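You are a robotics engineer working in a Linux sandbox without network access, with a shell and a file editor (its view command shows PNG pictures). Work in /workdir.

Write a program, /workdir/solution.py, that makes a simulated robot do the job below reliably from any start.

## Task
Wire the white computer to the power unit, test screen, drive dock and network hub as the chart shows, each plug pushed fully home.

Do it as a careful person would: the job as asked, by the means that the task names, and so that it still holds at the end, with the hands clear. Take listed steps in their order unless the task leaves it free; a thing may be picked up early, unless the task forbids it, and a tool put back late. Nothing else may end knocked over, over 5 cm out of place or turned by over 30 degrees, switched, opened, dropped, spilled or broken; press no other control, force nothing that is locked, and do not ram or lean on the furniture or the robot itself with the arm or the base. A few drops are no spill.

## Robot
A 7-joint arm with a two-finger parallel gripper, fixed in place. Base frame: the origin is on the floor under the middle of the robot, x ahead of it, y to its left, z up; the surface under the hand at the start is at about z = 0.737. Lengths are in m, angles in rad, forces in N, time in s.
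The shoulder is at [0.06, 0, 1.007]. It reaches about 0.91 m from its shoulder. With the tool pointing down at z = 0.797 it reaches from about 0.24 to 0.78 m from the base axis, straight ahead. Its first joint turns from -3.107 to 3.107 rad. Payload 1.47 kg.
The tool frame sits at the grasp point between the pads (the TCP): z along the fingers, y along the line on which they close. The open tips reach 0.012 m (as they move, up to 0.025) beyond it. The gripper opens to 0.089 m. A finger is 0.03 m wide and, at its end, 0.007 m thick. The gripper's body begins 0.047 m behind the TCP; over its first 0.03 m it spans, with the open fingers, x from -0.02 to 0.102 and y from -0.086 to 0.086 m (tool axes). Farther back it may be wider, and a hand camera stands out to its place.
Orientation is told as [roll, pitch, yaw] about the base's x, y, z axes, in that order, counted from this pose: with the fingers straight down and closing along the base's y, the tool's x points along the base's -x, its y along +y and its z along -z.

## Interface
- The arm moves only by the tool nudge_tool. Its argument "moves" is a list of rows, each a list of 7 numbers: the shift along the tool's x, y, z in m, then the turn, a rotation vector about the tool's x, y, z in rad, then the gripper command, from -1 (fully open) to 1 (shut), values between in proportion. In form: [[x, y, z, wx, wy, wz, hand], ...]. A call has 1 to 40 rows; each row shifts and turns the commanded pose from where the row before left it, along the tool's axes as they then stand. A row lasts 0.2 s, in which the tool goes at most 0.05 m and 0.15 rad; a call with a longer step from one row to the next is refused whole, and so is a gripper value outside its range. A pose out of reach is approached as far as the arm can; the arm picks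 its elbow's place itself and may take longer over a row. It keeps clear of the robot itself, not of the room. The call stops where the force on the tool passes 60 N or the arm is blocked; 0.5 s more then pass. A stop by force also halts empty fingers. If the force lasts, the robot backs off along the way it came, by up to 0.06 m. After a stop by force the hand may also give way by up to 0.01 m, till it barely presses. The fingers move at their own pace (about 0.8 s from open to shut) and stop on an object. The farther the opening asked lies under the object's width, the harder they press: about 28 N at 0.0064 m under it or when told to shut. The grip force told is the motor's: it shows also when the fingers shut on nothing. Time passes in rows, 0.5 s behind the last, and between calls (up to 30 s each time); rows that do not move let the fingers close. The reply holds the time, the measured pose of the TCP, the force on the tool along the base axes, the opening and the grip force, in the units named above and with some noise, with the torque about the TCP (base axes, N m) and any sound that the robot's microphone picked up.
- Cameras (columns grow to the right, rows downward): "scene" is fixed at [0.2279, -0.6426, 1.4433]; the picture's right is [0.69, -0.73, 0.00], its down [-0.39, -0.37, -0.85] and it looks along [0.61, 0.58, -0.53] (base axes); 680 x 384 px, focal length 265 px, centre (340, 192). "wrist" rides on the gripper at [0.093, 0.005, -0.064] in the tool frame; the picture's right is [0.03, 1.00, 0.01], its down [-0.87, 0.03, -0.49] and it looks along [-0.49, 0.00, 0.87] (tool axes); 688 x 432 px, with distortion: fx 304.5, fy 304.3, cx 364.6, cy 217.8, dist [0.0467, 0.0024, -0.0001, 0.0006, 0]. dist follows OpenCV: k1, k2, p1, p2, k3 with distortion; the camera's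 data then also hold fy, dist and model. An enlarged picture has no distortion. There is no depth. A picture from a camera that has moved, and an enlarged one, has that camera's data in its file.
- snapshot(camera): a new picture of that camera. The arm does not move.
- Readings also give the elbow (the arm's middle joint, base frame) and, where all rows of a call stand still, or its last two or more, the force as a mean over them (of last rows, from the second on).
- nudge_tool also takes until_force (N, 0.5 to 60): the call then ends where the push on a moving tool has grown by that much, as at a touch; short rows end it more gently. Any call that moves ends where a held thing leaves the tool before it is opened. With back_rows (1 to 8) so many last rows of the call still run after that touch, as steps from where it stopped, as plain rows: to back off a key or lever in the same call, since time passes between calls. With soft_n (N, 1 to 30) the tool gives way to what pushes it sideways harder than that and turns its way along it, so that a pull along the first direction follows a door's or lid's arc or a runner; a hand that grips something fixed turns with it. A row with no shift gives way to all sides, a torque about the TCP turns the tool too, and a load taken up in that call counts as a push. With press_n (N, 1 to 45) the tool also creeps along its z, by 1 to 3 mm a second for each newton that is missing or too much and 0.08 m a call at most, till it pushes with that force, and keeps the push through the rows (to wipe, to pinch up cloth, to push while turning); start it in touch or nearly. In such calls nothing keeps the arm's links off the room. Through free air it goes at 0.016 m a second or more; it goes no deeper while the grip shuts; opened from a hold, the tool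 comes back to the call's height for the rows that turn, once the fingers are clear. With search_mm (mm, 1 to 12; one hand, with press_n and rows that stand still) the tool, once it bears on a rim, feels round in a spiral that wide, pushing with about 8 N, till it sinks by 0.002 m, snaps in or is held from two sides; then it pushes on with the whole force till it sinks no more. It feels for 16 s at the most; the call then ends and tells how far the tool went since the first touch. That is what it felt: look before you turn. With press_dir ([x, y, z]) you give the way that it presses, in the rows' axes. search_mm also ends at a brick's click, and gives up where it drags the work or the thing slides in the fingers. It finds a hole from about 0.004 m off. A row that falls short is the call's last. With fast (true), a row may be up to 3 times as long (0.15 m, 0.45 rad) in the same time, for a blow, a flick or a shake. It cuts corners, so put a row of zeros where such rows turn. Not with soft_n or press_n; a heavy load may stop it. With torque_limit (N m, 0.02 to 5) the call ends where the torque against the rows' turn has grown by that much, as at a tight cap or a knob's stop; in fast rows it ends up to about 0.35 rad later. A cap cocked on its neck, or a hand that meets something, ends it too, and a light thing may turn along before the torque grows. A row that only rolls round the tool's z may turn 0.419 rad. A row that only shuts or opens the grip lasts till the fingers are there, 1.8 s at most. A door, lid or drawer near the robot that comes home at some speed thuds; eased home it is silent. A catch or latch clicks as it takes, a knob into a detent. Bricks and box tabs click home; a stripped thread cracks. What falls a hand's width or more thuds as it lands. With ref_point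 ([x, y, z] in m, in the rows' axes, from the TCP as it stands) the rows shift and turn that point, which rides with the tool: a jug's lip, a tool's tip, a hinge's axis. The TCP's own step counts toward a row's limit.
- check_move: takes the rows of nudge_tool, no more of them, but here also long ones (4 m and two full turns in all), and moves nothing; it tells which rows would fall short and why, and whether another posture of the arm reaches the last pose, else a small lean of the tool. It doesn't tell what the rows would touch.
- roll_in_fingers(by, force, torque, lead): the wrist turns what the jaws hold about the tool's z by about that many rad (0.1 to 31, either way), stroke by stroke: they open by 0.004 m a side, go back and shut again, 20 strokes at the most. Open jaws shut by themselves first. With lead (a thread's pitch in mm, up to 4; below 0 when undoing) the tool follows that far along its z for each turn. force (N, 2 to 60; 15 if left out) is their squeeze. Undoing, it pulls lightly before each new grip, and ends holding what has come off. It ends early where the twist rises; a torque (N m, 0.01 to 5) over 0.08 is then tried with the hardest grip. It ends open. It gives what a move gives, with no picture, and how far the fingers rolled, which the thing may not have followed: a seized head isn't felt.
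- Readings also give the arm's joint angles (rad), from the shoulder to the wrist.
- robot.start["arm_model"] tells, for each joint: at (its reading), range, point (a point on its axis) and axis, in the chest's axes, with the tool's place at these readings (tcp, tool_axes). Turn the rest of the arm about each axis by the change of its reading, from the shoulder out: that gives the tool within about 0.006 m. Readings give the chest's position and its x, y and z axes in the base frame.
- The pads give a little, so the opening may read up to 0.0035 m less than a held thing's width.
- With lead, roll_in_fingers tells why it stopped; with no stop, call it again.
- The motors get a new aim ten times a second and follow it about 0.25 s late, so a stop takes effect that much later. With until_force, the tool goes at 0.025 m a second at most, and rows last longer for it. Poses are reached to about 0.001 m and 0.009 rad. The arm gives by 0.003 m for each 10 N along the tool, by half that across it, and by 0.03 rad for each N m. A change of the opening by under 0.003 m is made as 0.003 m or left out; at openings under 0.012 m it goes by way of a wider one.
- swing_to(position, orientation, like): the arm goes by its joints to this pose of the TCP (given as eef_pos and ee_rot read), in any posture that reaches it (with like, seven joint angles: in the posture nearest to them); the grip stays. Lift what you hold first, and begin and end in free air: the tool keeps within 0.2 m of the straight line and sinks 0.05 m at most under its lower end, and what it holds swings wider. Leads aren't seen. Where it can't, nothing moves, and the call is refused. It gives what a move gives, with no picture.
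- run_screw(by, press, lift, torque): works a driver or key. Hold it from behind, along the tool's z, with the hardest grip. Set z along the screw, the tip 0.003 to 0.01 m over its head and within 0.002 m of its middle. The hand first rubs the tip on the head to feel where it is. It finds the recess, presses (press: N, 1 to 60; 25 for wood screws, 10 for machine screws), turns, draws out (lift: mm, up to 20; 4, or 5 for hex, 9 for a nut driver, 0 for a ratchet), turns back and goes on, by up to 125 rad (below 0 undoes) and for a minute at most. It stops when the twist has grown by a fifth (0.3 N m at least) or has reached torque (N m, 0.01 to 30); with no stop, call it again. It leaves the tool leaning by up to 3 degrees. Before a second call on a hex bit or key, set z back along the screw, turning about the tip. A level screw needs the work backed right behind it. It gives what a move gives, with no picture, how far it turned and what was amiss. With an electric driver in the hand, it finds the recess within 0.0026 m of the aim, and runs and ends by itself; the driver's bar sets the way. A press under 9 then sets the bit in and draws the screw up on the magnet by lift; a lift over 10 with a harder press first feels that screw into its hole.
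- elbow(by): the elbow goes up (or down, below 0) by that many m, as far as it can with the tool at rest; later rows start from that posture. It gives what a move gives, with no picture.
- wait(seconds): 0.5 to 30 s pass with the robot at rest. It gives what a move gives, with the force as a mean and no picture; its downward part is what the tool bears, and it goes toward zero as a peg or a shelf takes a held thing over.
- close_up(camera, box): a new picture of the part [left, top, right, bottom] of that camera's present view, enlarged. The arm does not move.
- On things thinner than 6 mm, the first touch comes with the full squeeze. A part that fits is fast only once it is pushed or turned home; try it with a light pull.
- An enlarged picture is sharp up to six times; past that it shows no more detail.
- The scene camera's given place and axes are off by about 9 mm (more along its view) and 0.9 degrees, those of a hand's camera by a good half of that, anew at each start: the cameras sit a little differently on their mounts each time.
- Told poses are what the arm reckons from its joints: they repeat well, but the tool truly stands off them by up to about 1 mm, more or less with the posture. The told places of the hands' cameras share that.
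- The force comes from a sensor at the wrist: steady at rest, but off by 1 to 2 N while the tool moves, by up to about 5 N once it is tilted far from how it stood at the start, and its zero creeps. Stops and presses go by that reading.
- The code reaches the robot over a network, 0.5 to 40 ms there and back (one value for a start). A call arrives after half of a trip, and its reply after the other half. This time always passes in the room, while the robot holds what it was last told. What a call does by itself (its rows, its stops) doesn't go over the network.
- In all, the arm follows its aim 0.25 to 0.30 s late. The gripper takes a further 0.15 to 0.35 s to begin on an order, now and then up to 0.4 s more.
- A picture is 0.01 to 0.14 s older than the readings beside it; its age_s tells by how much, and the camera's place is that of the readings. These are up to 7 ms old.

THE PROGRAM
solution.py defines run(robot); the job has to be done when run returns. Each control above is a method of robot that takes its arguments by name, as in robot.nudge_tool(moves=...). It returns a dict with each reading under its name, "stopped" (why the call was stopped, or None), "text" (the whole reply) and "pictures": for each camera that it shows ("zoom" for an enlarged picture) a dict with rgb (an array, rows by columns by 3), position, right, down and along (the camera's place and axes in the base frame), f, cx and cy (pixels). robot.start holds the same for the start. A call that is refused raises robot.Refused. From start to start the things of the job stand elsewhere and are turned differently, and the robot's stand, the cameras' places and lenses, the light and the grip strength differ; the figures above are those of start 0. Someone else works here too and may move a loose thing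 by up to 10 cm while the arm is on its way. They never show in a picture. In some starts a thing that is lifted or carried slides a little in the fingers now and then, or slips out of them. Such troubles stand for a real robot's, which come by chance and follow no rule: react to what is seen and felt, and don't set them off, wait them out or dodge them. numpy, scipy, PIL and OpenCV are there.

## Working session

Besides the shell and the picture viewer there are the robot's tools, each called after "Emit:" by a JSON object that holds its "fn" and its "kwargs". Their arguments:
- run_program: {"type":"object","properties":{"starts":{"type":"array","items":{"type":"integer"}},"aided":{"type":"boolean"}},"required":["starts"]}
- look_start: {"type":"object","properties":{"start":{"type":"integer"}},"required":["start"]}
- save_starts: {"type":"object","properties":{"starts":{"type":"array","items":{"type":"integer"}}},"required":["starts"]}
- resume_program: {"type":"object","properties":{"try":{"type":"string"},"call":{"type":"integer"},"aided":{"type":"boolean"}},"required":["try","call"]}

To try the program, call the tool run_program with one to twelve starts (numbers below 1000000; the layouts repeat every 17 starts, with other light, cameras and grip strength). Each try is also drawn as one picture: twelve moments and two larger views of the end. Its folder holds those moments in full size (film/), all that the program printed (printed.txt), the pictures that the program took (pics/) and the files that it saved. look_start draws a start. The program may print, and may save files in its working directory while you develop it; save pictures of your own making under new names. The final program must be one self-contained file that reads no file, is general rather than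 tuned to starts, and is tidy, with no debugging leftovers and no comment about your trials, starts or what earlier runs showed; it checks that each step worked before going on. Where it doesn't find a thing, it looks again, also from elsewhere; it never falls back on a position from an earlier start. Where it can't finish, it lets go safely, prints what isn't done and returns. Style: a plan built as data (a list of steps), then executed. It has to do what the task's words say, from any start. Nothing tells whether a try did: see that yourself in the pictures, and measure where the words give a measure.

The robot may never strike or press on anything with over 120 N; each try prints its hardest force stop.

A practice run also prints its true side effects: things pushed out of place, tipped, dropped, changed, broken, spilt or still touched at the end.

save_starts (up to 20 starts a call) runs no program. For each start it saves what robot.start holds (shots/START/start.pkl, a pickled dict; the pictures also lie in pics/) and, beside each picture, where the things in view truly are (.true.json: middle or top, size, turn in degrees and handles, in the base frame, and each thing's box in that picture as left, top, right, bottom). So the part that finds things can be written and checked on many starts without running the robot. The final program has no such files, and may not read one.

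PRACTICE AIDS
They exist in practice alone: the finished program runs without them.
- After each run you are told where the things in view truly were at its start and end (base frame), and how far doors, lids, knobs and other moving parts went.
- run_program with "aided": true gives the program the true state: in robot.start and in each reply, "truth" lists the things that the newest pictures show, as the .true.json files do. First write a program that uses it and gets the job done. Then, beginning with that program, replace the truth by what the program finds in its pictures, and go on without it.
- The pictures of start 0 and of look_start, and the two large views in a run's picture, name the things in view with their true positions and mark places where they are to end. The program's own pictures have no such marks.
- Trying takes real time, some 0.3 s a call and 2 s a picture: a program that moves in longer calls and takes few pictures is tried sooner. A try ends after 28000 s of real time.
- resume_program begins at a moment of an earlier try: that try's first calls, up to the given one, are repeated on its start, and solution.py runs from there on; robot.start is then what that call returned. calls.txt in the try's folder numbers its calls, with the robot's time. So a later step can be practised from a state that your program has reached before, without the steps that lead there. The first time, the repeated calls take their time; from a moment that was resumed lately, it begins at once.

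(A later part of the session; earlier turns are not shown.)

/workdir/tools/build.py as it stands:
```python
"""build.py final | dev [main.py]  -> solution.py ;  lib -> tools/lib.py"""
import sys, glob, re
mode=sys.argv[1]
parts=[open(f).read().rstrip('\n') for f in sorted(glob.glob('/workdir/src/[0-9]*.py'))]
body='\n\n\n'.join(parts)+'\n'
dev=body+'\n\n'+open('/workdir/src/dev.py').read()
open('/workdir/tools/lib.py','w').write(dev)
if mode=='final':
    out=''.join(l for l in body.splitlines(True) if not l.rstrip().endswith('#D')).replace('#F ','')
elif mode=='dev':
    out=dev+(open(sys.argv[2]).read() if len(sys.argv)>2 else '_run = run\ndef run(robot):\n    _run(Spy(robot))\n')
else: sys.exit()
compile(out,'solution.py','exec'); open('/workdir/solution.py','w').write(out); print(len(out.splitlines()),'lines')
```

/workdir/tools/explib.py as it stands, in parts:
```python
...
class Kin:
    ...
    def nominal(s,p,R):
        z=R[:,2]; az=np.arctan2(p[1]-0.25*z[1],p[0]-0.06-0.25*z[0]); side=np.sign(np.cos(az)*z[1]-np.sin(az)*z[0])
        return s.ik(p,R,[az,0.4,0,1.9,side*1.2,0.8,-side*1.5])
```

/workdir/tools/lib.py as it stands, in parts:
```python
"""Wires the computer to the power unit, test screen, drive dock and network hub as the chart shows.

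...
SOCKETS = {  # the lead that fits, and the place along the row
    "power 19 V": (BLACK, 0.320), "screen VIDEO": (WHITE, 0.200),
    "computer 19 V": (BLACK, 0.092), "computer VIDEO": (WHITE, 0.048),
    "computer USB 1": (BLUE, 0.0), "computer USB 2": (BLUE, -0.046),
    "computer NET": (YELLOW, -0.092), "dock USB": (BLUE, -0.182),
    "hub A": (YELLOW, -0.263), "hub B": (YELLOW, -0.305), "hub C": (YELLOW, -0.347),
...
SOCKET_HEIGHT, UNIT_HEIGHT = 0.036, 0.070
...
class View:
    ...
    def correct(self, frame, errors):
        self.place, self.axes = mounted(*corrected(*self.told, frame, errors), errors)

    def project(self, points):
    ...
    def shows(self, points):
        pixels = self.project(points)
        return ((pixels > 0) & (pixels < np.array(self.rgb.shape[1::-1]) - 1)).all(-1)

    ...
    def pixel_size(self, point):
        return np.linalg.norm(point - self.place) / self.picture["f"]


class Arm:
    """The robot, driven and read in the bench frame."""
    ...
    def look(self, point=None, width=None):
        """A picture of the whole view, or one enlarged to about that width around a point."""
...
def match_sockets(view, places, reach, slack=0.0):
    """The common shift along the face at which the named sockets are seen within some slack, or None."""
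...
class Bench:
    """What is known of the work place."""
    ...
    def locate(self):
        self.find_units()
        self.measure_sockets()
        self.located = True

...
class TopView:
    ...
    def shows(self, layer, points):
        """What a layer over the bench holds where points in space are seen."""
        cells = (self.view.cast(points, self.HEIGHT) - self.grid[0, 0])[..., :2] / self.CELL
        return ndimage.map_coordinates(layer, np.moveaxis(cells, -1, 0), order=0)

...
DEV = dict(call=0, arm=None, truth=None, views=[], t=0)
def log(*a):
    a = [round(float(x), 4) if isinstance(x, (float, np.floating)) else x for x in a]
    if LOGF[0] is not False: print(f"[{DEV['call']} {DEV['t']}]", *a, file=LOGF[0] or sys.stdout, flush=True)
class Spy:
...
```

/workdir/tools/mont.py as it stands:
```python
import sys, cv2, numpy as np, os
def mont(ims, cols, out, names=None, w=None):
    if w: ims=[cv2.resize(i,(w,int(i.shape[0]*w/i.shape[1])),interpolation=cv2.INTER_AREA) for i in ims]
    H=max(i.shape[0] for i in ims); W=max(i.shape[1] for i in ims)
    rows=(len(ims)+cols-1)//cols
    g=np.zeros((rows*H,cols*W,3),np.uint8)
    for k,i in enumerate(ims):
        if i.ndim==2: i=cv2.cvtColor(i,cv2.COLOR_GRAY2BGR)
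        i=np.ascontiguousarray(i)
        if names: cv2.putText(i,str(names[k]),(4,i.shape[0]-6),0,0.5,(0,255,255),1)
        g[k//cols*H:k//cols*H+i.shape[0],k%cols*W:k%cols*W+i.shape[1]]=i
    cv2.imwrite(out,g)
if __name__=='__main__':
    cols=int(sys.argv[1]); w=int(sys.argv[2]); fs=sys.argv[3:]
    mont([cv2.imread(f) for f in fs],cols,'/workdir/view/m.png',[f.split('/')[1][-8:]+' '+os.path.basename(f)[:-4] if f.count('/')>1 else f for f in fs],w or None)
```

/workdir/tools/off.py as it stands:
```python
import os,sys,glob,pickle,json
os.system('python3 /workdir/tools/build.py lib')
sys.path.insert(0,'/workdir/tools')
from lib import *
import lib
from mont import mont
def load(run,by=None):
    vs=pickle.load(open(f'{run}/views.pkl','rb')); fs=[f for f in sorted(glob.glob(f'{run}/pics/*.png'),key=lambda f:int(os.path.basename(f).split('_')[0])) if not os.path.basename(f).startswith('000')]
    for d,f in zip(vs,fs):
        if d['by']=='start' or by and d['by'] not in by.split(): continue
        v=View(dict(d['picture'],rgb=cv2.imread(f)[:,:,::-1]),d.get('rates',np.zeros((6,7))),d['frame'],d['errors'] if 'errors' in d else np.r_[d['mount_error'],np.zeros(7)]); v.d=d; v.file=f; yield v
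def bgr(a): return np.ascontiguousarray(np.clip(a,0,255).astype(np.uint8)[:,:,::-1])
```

```bash
cd /workdir; cat > tools/ba.py <<'E'
from off import *
def sight(run):
    views=list(load(run,'socket_view'))
    d=views[0].d
    names=list(SOCKETS); nominal=np.array([[0,y,SOCKET_HEIGHT] for _,y in SOCKETS.values()])
    prior=np.r_[d['frame'],d['errors'],nominal.ravel()]
    spread=np.r_[[0.02]*3,0.05,[0.005]*3,[0.008]*3,[0.002]*7,[0.0001,0.0005,0.0001]*len(names)]
    def adopt(state):
        for v in views: v.correct(state[:4],state[4:17])
        return state[17:].reshape(-1,3)
    def misfit(state,S):
        pl=adopt(state)
        return np.r_[np.ravel([(v.project(pl[i])-p)*v.pixel_size(pl[i])/0.00012 for v,i,p in S]),(state-prior)/spread]
    state=prior
    for reach in (0.02,0.012,0.003):
        S=[]
        for v,(i,pl) in itertools.product(views,enumerate(adopt(state))):
            if v.shows(pl+np.outer([-1,1],[0,0.011,0.007])).all():
                s=match_sockets(v,{names[i]:pl},reach)
                if s is not None: S.append((v,i,v.project(pl+s)))
        r=least_squares(misfit,state,x_scale=spread,loss='soft_l1',f_scale=2.0,args=(S,)); state=r.x
    return views,S,state,misfit,spread,r,prior
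E
tools/py - <<'E'
from ba import *
t=json.load(open('shots/13603/pics/000_scene.true.json'))
t=t if isinstance(t,list) else t.get('things',t)
for x in t:
    if 'computer' in x['name']: print({k:x[k] for k in x if k!='box'})
views,S,state,misfit,spread,r,prior=sight('runs/062_start13603')
print(state[:17])
e=misfit(state,S)[:2*len(S)].reshape(-1,2)*.12
for (v,i,p),x in zip(S,e): print(views.index(v),list(SOCKETS)[i],p.round(0),x.round(2))
C=np.linalg.inv(r.jac.T@r.jac); print(np.sqrt(np.diag(C))[:17]*1000)
print(views[0].d['mount'])
E
```

```text
[ 0.6446  0.239   0.7307 -0.0505  0.0021  0.0049  0.0095 -0.0021  0.0149  0.0008  0.0001  0.0002  0.0009 -0.0002  0.0003 -0.0025 -0.0003]
0 computer 19 V [ 73. 187.] [ 0.1 -0.1]
0 computer VIDEO [205. 199.] [ 0.02 -0.1 ]
0 computer USB 1 [346. 212.] [ 0.01 -0.01]
0 computer USB 2 [480. 224.] [-0.   0.1]
0 computer NET [611. 236.] [-0.03  0.09]
1 power 19 V [162.  98.] [ 0.06 -0.06]
1 screen VIDEO [537. 337.] [ 0.01 -0.02]
2 computer VIDEO [214. 117.] [-0.04  0.2 ]
2 computer USB 1 [333. 230.] [-0.11  0.05]
2 computer USB 2 [456. 347.] [-0.15  0.03]
3 computer 19 V [ 54. 197.] [-0.24 -0.05]
3 computer VIDEO [200. 208.] [-0.03 -0.11]
3 computer USB 1 [354. 220.] [ 0.14 -0.09]
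3 computer USB 2 [497. 231.] [ 0.33 -0.06]
3 computer NET [636. 241.] [ 0.22 -0.07]
4 computer USB 2 [520.  23.] [ 0.02 -0.14]
5 computer 19 V [ 61. 381.] [0.26 0.08]
5 computer VIDEO [215. 286.] [0.04 0.13]
5 computer USB 1 [363. 195.] [-0.04  0.09]
5 computer USB 2 [489. 118.] [-0.13  0.08]
5 computer NET [601.  49.] [-0.2   0.04]
6 dock USB [ 80. 287.] [ 0.02 -0.  ]
6 hub A [358. 214.] [-0.02 -0.04]
6 hub B [486. 179.] [-0.03  0.  ]
6 hub C [606. 147.] [-0.03  0.01]
[0.5265 1.2913 0.8785 2.2406 0.4925 0.456  0.4014 1.2577 1.6485 1.9692 1.9951 0.596  0.6174 0.3193 0.5159 0.855  1.9602]
(array([ 0.0955,  0.0008, -0.0628]), array([[ 0.0758, -0.8393, -0.5383],
       [ 0.9969,  0.0533,  0.0572],
       [-0.0194, -0.541 ,  0.8408]]))
```

```bash
cd /workdir; python3 - <<'E'
import json
for s in (13603,):
  for c in ('scene',):
    t=json.load(open(f'shots/{s}/pics/000_{c}.true.json'))
    print(type(t), list(t)[:5] if isinstance(t,dict) else len(t))
    t=t if isinstance(t,list) else list(t.values())[0]
    for x in t: print(x['name'],x.get('centre'),x.get('top'),x.get('size'))
E
sed -n 1,40p tools/sock.py
```

```text
<class 'dict'> ['time_s', 'things']
from cam import *
from scipy.optimize import least_squares
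up=np.array([0,0,1.])
SZ=dict(black=(0.0067,0.0067),white=(0.0152,0.0057),blue=(0.0132,0.0057),yellow=(0.0129,0.0092))
KIND=dict(pow='black',scr='white',c19='black',vid='white',usb1='blue',usb2='blue',net='yellow',dock='blue',hubA='yellow',hubB='yellow',hubC='yellow')
def templ(kind,res):
    w,hh=SZ[kind]; m=0.0035
    A,B=np.meshgrid(*[np.arange(-round((d/2+m)/res),round((d/2+m)/res)+1)*res for d in (w,hh)])
    sd=np.hypot(A,B)-w/2 if kind=='black' else np.maximum(abs(A)-w/2,abs(B)-hh/2)
    hole=np.clip(0.5-sd/(3*res),0,1); rim=np.clip(0.5-(sd-0.00078)/(3*res),0,1)-hole
    return [(t-t.mean()).astype(np.float32) for t in (hole,rim)]
def find(v,X,l,kind,reach):
    res=0.0001
    g=v.rect(X,-l,-up,reach+0.012,reach*1.5+0.009,res).astype(np.float32)
    T=templ(kind,res); G=np.array([[(a*b).sum() for b in T] for a in T]); Gi=np.linalg.inv(G)
    ex=0; var=0; co=0; n=T[0].size; one=np.ones_like(T[0])
    for c in cv2.split(g):
        c=cv2.GaussianBlur(c-c.mean(),(0,0),1)
        r=np.stack([cv2.matchTemplate(c,t,cv2.TM_CCORR) for t in T],-1); k=r@Gi
        ex=ex+(k*r).sum(-1); co=co+k
        var=var+cv2.matchTemplate(c*c,one,cv2.TM_CCORR)-cv2.matchTemplate(c,one,cv2.TM_CCORR)**2/n+n*2
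    sc=ex/var*(co[...,1]>co[...,0])
    j,i=np.unravel_index(np.argmax(sc[1:-1,1:-1]),sc[1:-1,1:-1].shape); j+=1; i+=1
    pk=lambda a,b,c:0.5*(a-c)/(a-2*b+c)
    di=i+pk(*sc[j,i-1:i+2])-sc.shape[1]//2; dj=j+pk(*sc[j-1:j+2,i])-sc.shape[0]//2
    return v.proj(X-l*di*res-up*dj*res),sc[j,i]
def solve(files,psi,O,S):
    l=np.array([-np.sin(psi),np.cos(psi),0])
    vs=[V(f) for f in files]
    for v in vs: v.name=v.name.replace('_z','')
    vs=[v for v in vs if v.name in S]; names=list(S)
    x=np.r_[np.zeros(6),np.concatenate([O+S[n]*l for n in names])]
    for reach in (0.018,0.006,0.003):
        obs=[]
        for v in vs:
            v.set(x[:6]); k=names.index(v.name); uv,sc=find(v,x[6+3*k:9+3*k],l,KIND[v.name],reach)
            if sc>0.55: obs.append((v,k,uv,sc))
        def res(x):
            out=[]
            for v,k,uv,sc in obs:Traceback (most recent call last):
  File "<stdin>", line 7, in <module>
TypeError: 'float' object is not iterable
```

```bash
cd /workdir; python3 - <<'E'
import json
t=json.load(open(f'shots/13603/pics/000_scene.true.json'))['things']
for x in t:
    if 'plug' not in x['name']: print(x['name'],x.get('centre'),x.get('top'),x.get('size'),x.get('yaw'))
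print([x['centre'][2] for x in t if 'plug' in x['name']])
E
```

```text
black lead [0.551, 0.273, 0.739] None None None
yellow lead [0.504, 0.177, 0.739] None None None
white lead [0.514, 0.428, 0.74] None None None
blue lead [0.611, 0.143, 0.739] None None None
[0.742, 0.742, 0.742, 0.742, 0.741, 0.742, 0.741, 0.741]
```

```bash
cd /workdir; tools/py - <<'E'
from ba import *
views,S,state,misfit,spread,r,prior=sight('runs/062_start13603')
for k,v in enumerate(views):
    S2=[s for s in S if s[0] is not v]
    r=least_squares(misfit,state,x_scale=spread,loss='soft_l1',f_scale=2.0,args=(S2,))
    e=misfit(r.x,S2)[:2*len(S2)]
    print(k,r.x[:4],(r.x[4:17]*1000).round(1),round(abs(e).std()*.12,3),round(r.cost,1),'age',v.d['picture'].get('age_s'),((v.d['pose']-v.d['aim'])*1000).round(1))
    if k in(3,4):print((misfit(r.x,[s for s in S if s[0] is v])[:2*(len(S)-len(S2))]*.12).round(2))
E
```

```text
0 [ 0.645   0.2389  0.7309 -0.0507] [ 3.7  4.4  9.8 -2.   9.7 -0.2  0.1  0.2  0.3 -0.7  0.2 -4.1 -0.3] 0.068 19.3 age 0.108 [-0.1  0.  -0.6 -2.7 -2.  -2.1]
1 [ 0.6444  0.2398  0.7309 -0.0519] [ 2.5  4.6  9.6 -2.8 14.   2.6  0.  -0.5  2.3  0.4  0.3 -3.7 -0.2] 0.063 21.4 age 0.084 [ 0.  -1.3 -0.9 -2.4 -2.   0. ]
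2 [ 0.6429  0.24    0.7319 -0.0484] [ 3.1  5.2  8.5  1.5  8.6 -1.9  0.   0.8  3.   1.6  2.5 -0.5 -0.3] 0.035 9.2 age 0.081 [ 0.6 -1.   0.  -1.5 -4.  -2.5]
3 [ 0.6447  0.2383  0.7353 -0.0515] [ 3.1  4.   6.6 -0.1 10.4  0.7  0.1  0.3  0.1  0.3 -0.4 -0.2 -0.2] 0.013 3.6 age 0.1 [ 0.1 -0.8 -0.7  2.4 -2.  -4.1]
[-0.02 -0.94  0.23 -0.92  0.4  -0.85  0.62 -0.87  0.67 -0.89]
4 [ 0.6444  0.2387  0.7301 -0.0509] [ 2.4  5.6 10.4 -0.5 13.   0.8  0.1  0.2  0.6  0.2  0.4 -1.8 -0.3] 0.086 23.2 age 0.085 [ 0.1 -1.   0.1 -1.   4.   0.8]
[-0.05 -0.77]
5 [ 0.6444  0.2394  0.7325 -0.0494] [ 2.5  4.2  8.4 -2.1 11.1 -0.6  0.  -0.1  1.1  0.7 -0.1 -1.3 -0.3] 0.052 11.6 age 0.094 [ 0.3 -0.8 -0.8  1.8  2.  -1.2]
6 [ 0.6442  0.2404  0.7321 -0.0448] [ 3.1  4.8  9.3 -1.4 12.9 -1.9  0.  -1.3  3.6  1.2 -0.3 -2.6 -0.4] 0.069 20.5 age 0.081 [-0.3 -1.5 -0.2  0.4  0.  -5.6]
```

```bash
cd /workdir; cat src/70_plan.py; cat tools/build.py; cat tools/resume.py
```

```text
Step = namedtuple("Step", "title action done tries vital")


def make_plan(bench, hand):
    """The job as a list of steps, each with the test that tells whether it is done."""
    wirer = Wirer(bench, hand)
    preparation = [
        Step("locate the sockets", bench.locate, lambda: bench.located, 3, True),
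        Step("read the chart", bench.read_chart, lambda: bench.chart, 2, True),
    ]
    wiring = [Step(f"plug in the {lead.name}", partial(wirer.work_on, lead), partial(bench.is_wired, lead), 14, False)
              for lead in LEADS]
    check = [Step("check that every plug is home", wirer.check_plugs, lambda: bench.checked, 2, False)]
    return preparation + 3 * (wiring + check)  # the later rounds only make up for what is missing


def execute(step, hand):
    """Works at a step until it is seen to be done or its tries are used up."""
    for _ in range(step.tries):
        if step.done():
            break
        try:
            step.action()
        except (Setback, hand.arm.robot.Refused, ValueError) as setback:  # the last from a fit to a useless picture
            log('SETBACK', step.title[12:], setback); hand.set_down(); continue  #D
            print(f"{step.title}: {setback}")
            hand.set_down()
    return step.done()


def run(robot):
    bench = Bench(Arm(robot))
    hand = Hand(bench)
    plan = make_plan(bench, hand)
    for step in plan:
        if not execute(step, hand) and step.vital:
            break
    if bench.located:
        hand.rise()
        Wirer(bench, hand).survey(0.0)  #D
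    missing = dict.fromkeys(step.title for step in plan if not step.done())
    print("Not done: " + "; ".join(missing) if missing else "All eight plugs are home.")
"""build.py final | dev [main.py]  -> solution.py ;  lib -> tools/lib.py"""
import sys, glob, re
mode=sys.argv[1]
parts=[open(f).read().rstrip('\n') for f in sorted(glob.glob('/workdir/src/[0-9]*.py'))]
body='\n\n\n'.join(parts)+'\n'
dev=body+'\n\n'+open('/workdir/src/dev.py').read()
open('/workdir/tools/lib.py','w').write(dev)
if mode=='final':
    out=''.join(l for l in body.splitlines(True) if not l.rstrip().endswith('#D')).replace('#F ','')
elif mode=='dev':
    out=dev+(open(sys.argv[2]).read() if len(sys.argv)>2 else '_run = run\ndef run(robot):\n    _run(Spy(robot))\n')
else: sys.exit()
compile(out,'solution.py','exec'); open('/workdir/solution.py','w').write(out); print(len(out.splitlines()),'lines')
"""resume.py RUN CALL [python statement] : dev build that goes on from a survey's first picture (CALL)"""
import sys,pickle,os,base64
run,call=sys.argv[1],int(sys.argv[2])
vs=pickle.load(open(run+'/views.pkl','rb')); d=[v for v in vs if v['call']==call][0]
st=pickle.load(open('/workdir/shots/15/start.pkl','rb'))
state={k:d[k] for k in ('frame','errors','mount','sockets','plugged','aim','opening')}; state['lens']=vs[0]['picture']; state['model']=st['arm_model']
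open('/tmp/main.py','w').write(f'''
import base64
S=pickle.loads(base64.b64decode({base64.b64encode(pickle.dumps(state))!r}))
def run(robot):
    {sys.argv[3] if len(sys.argv)>3 else 'pass'}
    robot=Spy(robot); st=dict(robot.nudge_tool(moves=[[0]*6+[1-2*S['opening']/FULL_OPENING]])); st['arm_model']=robot.start.get('arm_model',S['model'])
    st['pictures']=robot.snapshot(camera='wrist')['pictures']; robot.start=st
    DEV['views'].append(dict(by='start',call=0))
    arm=Arm(robot); arm.frame,arm.errors,arm.mount,arm.aim,arm.opening=[S[k] for k in ('frame','errors','mount','aim','opening')]
    bench=Bench(arm); bench.sockets,bench.plugged,bench.located=S['sockets'],S['plugged'],True
    bench.chart={{BLACK:['power 19 V','computer 19 V'],WHITE:['screen VIDEO','computer VIDEO'],BLUE:['computer USB 2','dock USB'],YELLOW:['computer NET','hub B']}}
    hand=Hand(bench)
    plan=make_plan(bench,hand); wirer=plan[2].action.func.__self__
    {sys.argv[4] if len(sys.argv)>4 else 'pass'}
    for step in plan[:6]: execute(step._replace(tries=DEV.get('tries',5)),hand)
    Wirer(bench,hand).survey(0.0); print(len(bench.plugged),'plugged')
''')
os.system('python3 /workdir/tools/build.py dev /tmp/main.py')
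```

```bash
cd /workdir; cat > /tmp/main.py <<'E'
def run(robot):
    robot=Spy(robot); bench=Bench(Arm(robot)); arm=bench.arm
    old=Bench.socket_view
    def socket_view(s,y,d,h,dip,lean,width):
        vs=[old(s,y,d,h,dip,lean,width)]; q=[np.array(arm.reading['joint angles'])]; t=[DEV['t']]
        for _ in range(2):
            arm.reading=robot.wait(seconds=0.5); q.append(np.array(arm.reading['joint angles']))
            vs.append(arm.look(np.array([0,y,SOCKET_HEIGHT]),width)); t.append(DEV['t'])
        g=[np.float32(v.rgb.mean(2)) for v in vs]; w=cv2.createHanningWindow(g[0].shape[::-1],cv2.CV_32F)
        P=np.array([0,y,SOCKET_HEIGHT]); px=vs[0].pixel_size(P)*1000
        log('SETTLE',t,[((np.array(cv2.phaseCorrelate(g[k].copy(),g[2].copy(),w)[0])*px).round(2),((vs[2].project(P)-vs[k].project(P))*px).round(2),abs(q[2]-q[k]).max().round(3)) for k in (0,1)])
        return vs[2]
    Bench.socket_view=socket_view
    bench.locate()
E
python3 tools/build.py dev /tmp/main.py
```

```text
1586 lines
```

Emit:
{"fn": "run_program", "kwargs": {"starts": [13603], "aided": true}}

```text
start 13603: the program ran to its end; ended at 42 s after 50 calls; force stops 0; side effects: none; picture: runs/064_start13603/film.png
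truly, at the start (base frame, m): black lead middle [0.551, 0.273, 0.739]; black plug middle [0.463, 0.441, 0.742], turned 55.0 degrees; black plug middle [0.551, 0.083, 0.742], turned 162.0 degrees; yellow lead middle [0.504, 0.177, 0.739]; yellow plug middle [0.464, 0.36, 0.742], turned 31.0 degrees; yellow plug middle [0.435, 0.016, 0.742], turned 130.0 degrees; white lead middle [0.514, 0.428, 0.74]; white plug middle [0.495, 0.589, 0.741], turned 11.0 degrees; white plug middle [0.522, 0.265, 0.742], turned 176.0 degrees; blue lead middle [0.611, 0.143, 0.739]; blue plug middle [0.586, 0.3, 0.741], turned 10.0 degrees; blue plug middle [0.604, -0.012, 0.741], turned 167.0 degrees
truly, at the end (base frame, m): black lead middle [0.551, 0.273, 0.739]; black plug middle [0.551, 0.083, 0.742], turned 162.0 degrees; yellow lead middle [0.504, 0.177, 0.739]; yellow plug middle [0.464, 0.36, 0.742], turned 31.0 degrees; yellow plug middle [0.435, 0.016, 0.742], turned 130.0 degrees; blue lead middle [0.611, 0.143, 0.739]; blue plug middle [0.604, -0.012, 0.741], turned 167.0 degrees; blue circuit board middle [0.661, -0.307, 0.756], turned -117.0 degrees; rib rest middle [0.66, -0.31, 0.741], turned -117.0 degrees; wiring chart middle [0.9, 0.177, 0.876], turned -89.0 degrees
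```

```bash
cd /workdir; grep -a 'SETTLE\| BA \| frame ' runs/064_start13603/log.txt | sed 's/array//g; s/np.float64//g' | cut -c1-220; ls runs | tail -4
```

```text
[14 15.6] SETTLE [13.6, 14.6, 15.6] [(([ 0.25, -0.11]), ([ 0.2 , -0.19]), (0.002)), (([-0.01, -0.04]), ([-0.02, -0.  ]), (0.0))]
[20 20.1] SETTLE [18.1, 19.1, 20.1] [(([-0.08,  0.33]), ([-0.08,  0.29]), (0.002)), (([-0.47,  0.31]), ([-0.35,  0.27]), (0.0))]
[26 24.6] SETTLE [22.5, 23.5, 24.6] [(([ 0.54, -0.26]), ([ 0.63, -0.15]), (0.002)), (([0., 0.]), ([0., 0.]), (0.0))]
[32 28.8] SETTLE [26.8, 27.8, 28.8] [(([ 0.3 , -0.19]), ([ 0.36, -0.17]), (0.002)), (([-0., -0.]), ([ 0.01, -0.01]), (0.0))]
[38 32.7] SETTLE [30.6, 31.6, 32.7] [(([-0.23, -0.02]), ([-0.36,  0.2 ]), (0.002)), (([-0.01,  0.  ]), ([-0.01,  0.03]), (0.0))]
[44 36.9] SETTLE [34.9, 35.9, 36.9] [(([-0.37,  0.26]), ([-0.43,  0.15]), (0.002)), (([-0.  , -0.01]), ([-0.01, -0.02]), (0.0))]
[50 41.6] SETTLE [39.5, 40.5, 41.6] [(([0.71, 0.14]), ([0.44, 0.03]), (0.002)), (([0.04, 0.  ]), ([ 0.04, -0.01]), (0.002))]
[50 41.6] BA 24 [5, 2, 3, 5, 1, 4, 4] 0.0398 0.1987
[50 41.6] BA 24 [5, 2, 3, 5, 0, 5, 4] 0.0323 0.148
[50 41.6] BA 24 [5, 2, 3, 5, 0, 5, 4] 0.0277 0.109
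[50 41.6] frame [0.6444, 0.23899, 0.73426, -0.05331] mount [0.00169, 0.00408, 0.00676, -0.00099, 0.01332, 0.00138, 7e-05, 0.00037, -4e-05, -1e-05, 0.00144, -0.00102, -0.00026] 
062_start13610
062_start13612
062_start13616
064_start13603
```

```bash
cd /workdir; cat > /tmp/ba2.py <<'E'
from ba import *
from multiprocessing import Pool
def one(run):
    try: views,S,state,misfit,spread,r,prior=sight(run)
    except Exception as e: return None
    out=[state[:4]]; info=[]
    n=len(state)
    for sig,jit,kind in ((0.00003,0.001,'j'),(0.00005,0.001,'j'),(0.00003,0.0005,'j'),(0.00003,0.002,'r')):
        m=7 if kind=='j' else 3
        sp=np.r_[spread,[jit]*m*len(views)]; pr=np.r_[prior,np.zeros(m*len(views))]
        G=[(v,[i for w,i,p in S if w is v],np.array([p for w,i,p in S if w is v]).reshape(-1,2)) for v in views]
        def f(x):
            pl=x[17:n].reshape(-1,3); e=[]
            for (v,I,P),j in zip(G,x[n:].reshape(-1,m)):
                v.correct(x[:4],x[4:17]+(np.r_[np.zeros(6),j] if kind=='j' else np.r_[0,0,0,j,np.zeros(7)]))
                if I: e.append(((v.project(pl[I])-P)*np.linalg.norm(pl[I]-v.place,axis=1)[:,None]/v.picture['f']/sig).ravel())
            return np.r_[np.concatenate(e),(x-pr)/sp]
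        r=least_squares(f,np.r_[state,pr[n:]],x_scale=sp,loss='soft_l1',f_scale=2.0)
        out.append(r.x[:4]); info.append(round(abs(r.fun[:2*len(S)]).max()*sig*1000,2))
    return run,np.array(out),info
if __name__=='__main__':
    runs=[r for p in ('035','040','041','047','061','062') for r in sorted(glob.glob(f'runs/{p}_*')) if os.path.exists(r+'/views.pkl')]
    R=[x for x in Pool(8).map(one,runs) if x]
    pickle.dump(R,open('/tmp/ba2.pkl','wb'))
    L={}
    for run,o,info in R: L.setdefault(int(run.split('start')[1])%17,[]).append((run,o,info))
    D=[]
    for k,v in sorted(L.items()):
        if len(v)<3: continue
        O=np.array([o for _,o,_ in v]); d=O-np.median(O,0); D+=list(d)
        if k in(3,7): 
            for (run,o,info) in v: print(run,o[:,2].round(4),info)
    D=np.array(D)*1000; print(len(D)); print('rms',np.sqrt((D**2).mean(0)).round(2)); print('max',abs(D).max(0).round(2))
E
nproc; cp /tmp/ba2.py tools/ba2.py; time OMP_NUM_THREADS=1 tools/py tools/ba2.py
```

```text
2
runs/035_start5103 [0.7356 0.7358 0.7358 0.7357 0.7354] [np.float64(0.05), np.float64(0.05), np.float64(0.05), np.float64(0.05)]
runs/040_start5120 [0.7362 0.7357 0.7356 0.7354 0.735 ] [np.float64(0.07), np.float64(0.07), np.float64(0.07), np.float64(0.08)]
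runs/041_start6803 [0.7359 0.7362 0.7363 0.736  0.736 ] [np.float64(0.03), np.float64(0.03), np.float64(0.03), np.float64(0.03)]
runs/047_start8503 [0.7363 0.7362 0.7358 0.7361 0.7356] [np.float64(0.07), np.float64(0.07), np.float64(0.07), np.float64(0.08)]
runs/047_start8520 [0.7349 0.7344 0.7343 0.7343 0.7337] [np.float64(0.04), np.float64(0.04), np.float64(0.04), np.float64(0.03)]
runs/061_start11903 [0.736  0.7352 0.7353 0.7354 0.7354] [np.float64(0.05), np.float64(0.06), np.float64(0.07), np.float64(0.06)]
runs/061_start11920 [0.7352 0.7344 0.7346 0.7347 0.7353] [np.float64(0.06), np.float64(0.05), np.float64(0.06), np.float64(0.06)]
runs/062_start13603 [0.7307 0.7373 0.7371 0.7365 0.7389] [np.float64(0.06), np.float64(0.06), np.float64(0.07), np.float64(0.08)]
runs/035_start5107 [0.7463 0.747  0.7469 0.7468 0.7465] [np.float64(0.05), np.float64(0.05), np.float64(0.05), np.float64(0.05)]
runs/040_start5124 [0.7464 0.7475 0.7474 0.7473 0.7467] [np.float64(0.03), np.float64(0.03), np.float64(0.03), np.float64(0.04)]
runs/040_start5141 [0.7481 0.7484 0.7481 0.7482 0.7472] [np.float64(0.04), np.float64(0.04), np.float64(0.04), np.float64(0.05)]
runs/041_start6807 [0.746  0.7472 0.7476 0.7475 0.7472] [np.float64(0.04), np.float64(0.05), np.float64(0.05), np.float64(0.04)]
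runs/047_start8507 [0.7479 0.7468 0.7466 0.7469 0.7464] [np.float64(0.06), np.float64(0.07), np.float64(0.07), np.float64(0.07)]
runs/061_start11907 [0.7475 0.7465 0.7463 0.7463 0.7459] [np.float64(0.04), np.float64(0.04), np.float64(0.04), np.float64(0.04)]
runs/061_start11924 [0.747  0.7466 0.7467 0.7467 0.7468] [np.float64(0.08), np.float64(0.08), np.float64(0.09), np.float64(0.09)]
runs/062_start13607 [0.7463 0.7463 0.7465 0.747  0.7457] [np.float64(0.04), np.float64(0.04), np.float64(0.04), np.float64(0.04)]
58
rms [[0.35 0.35 0.85 0.88]
 [0.34 0.38 0.69 0.96]
 [0.3  0.36 0.59 0.85]
 [0.29 0.35 0.56 0.76]
 [0.34 0.39 0.78 0.86]]
max [[0.9  1.32 5.02 2.23]
 [1.11 1.4  1.73 2.53]
 [0.98 1.32 1.48 2.27]
 [0.85 1.18 1.63 1.98]
 [0.87 1.17 3.5  2.  ]]
real	1m35.620s
user	2m57.181s
sys	0m7.305s
```

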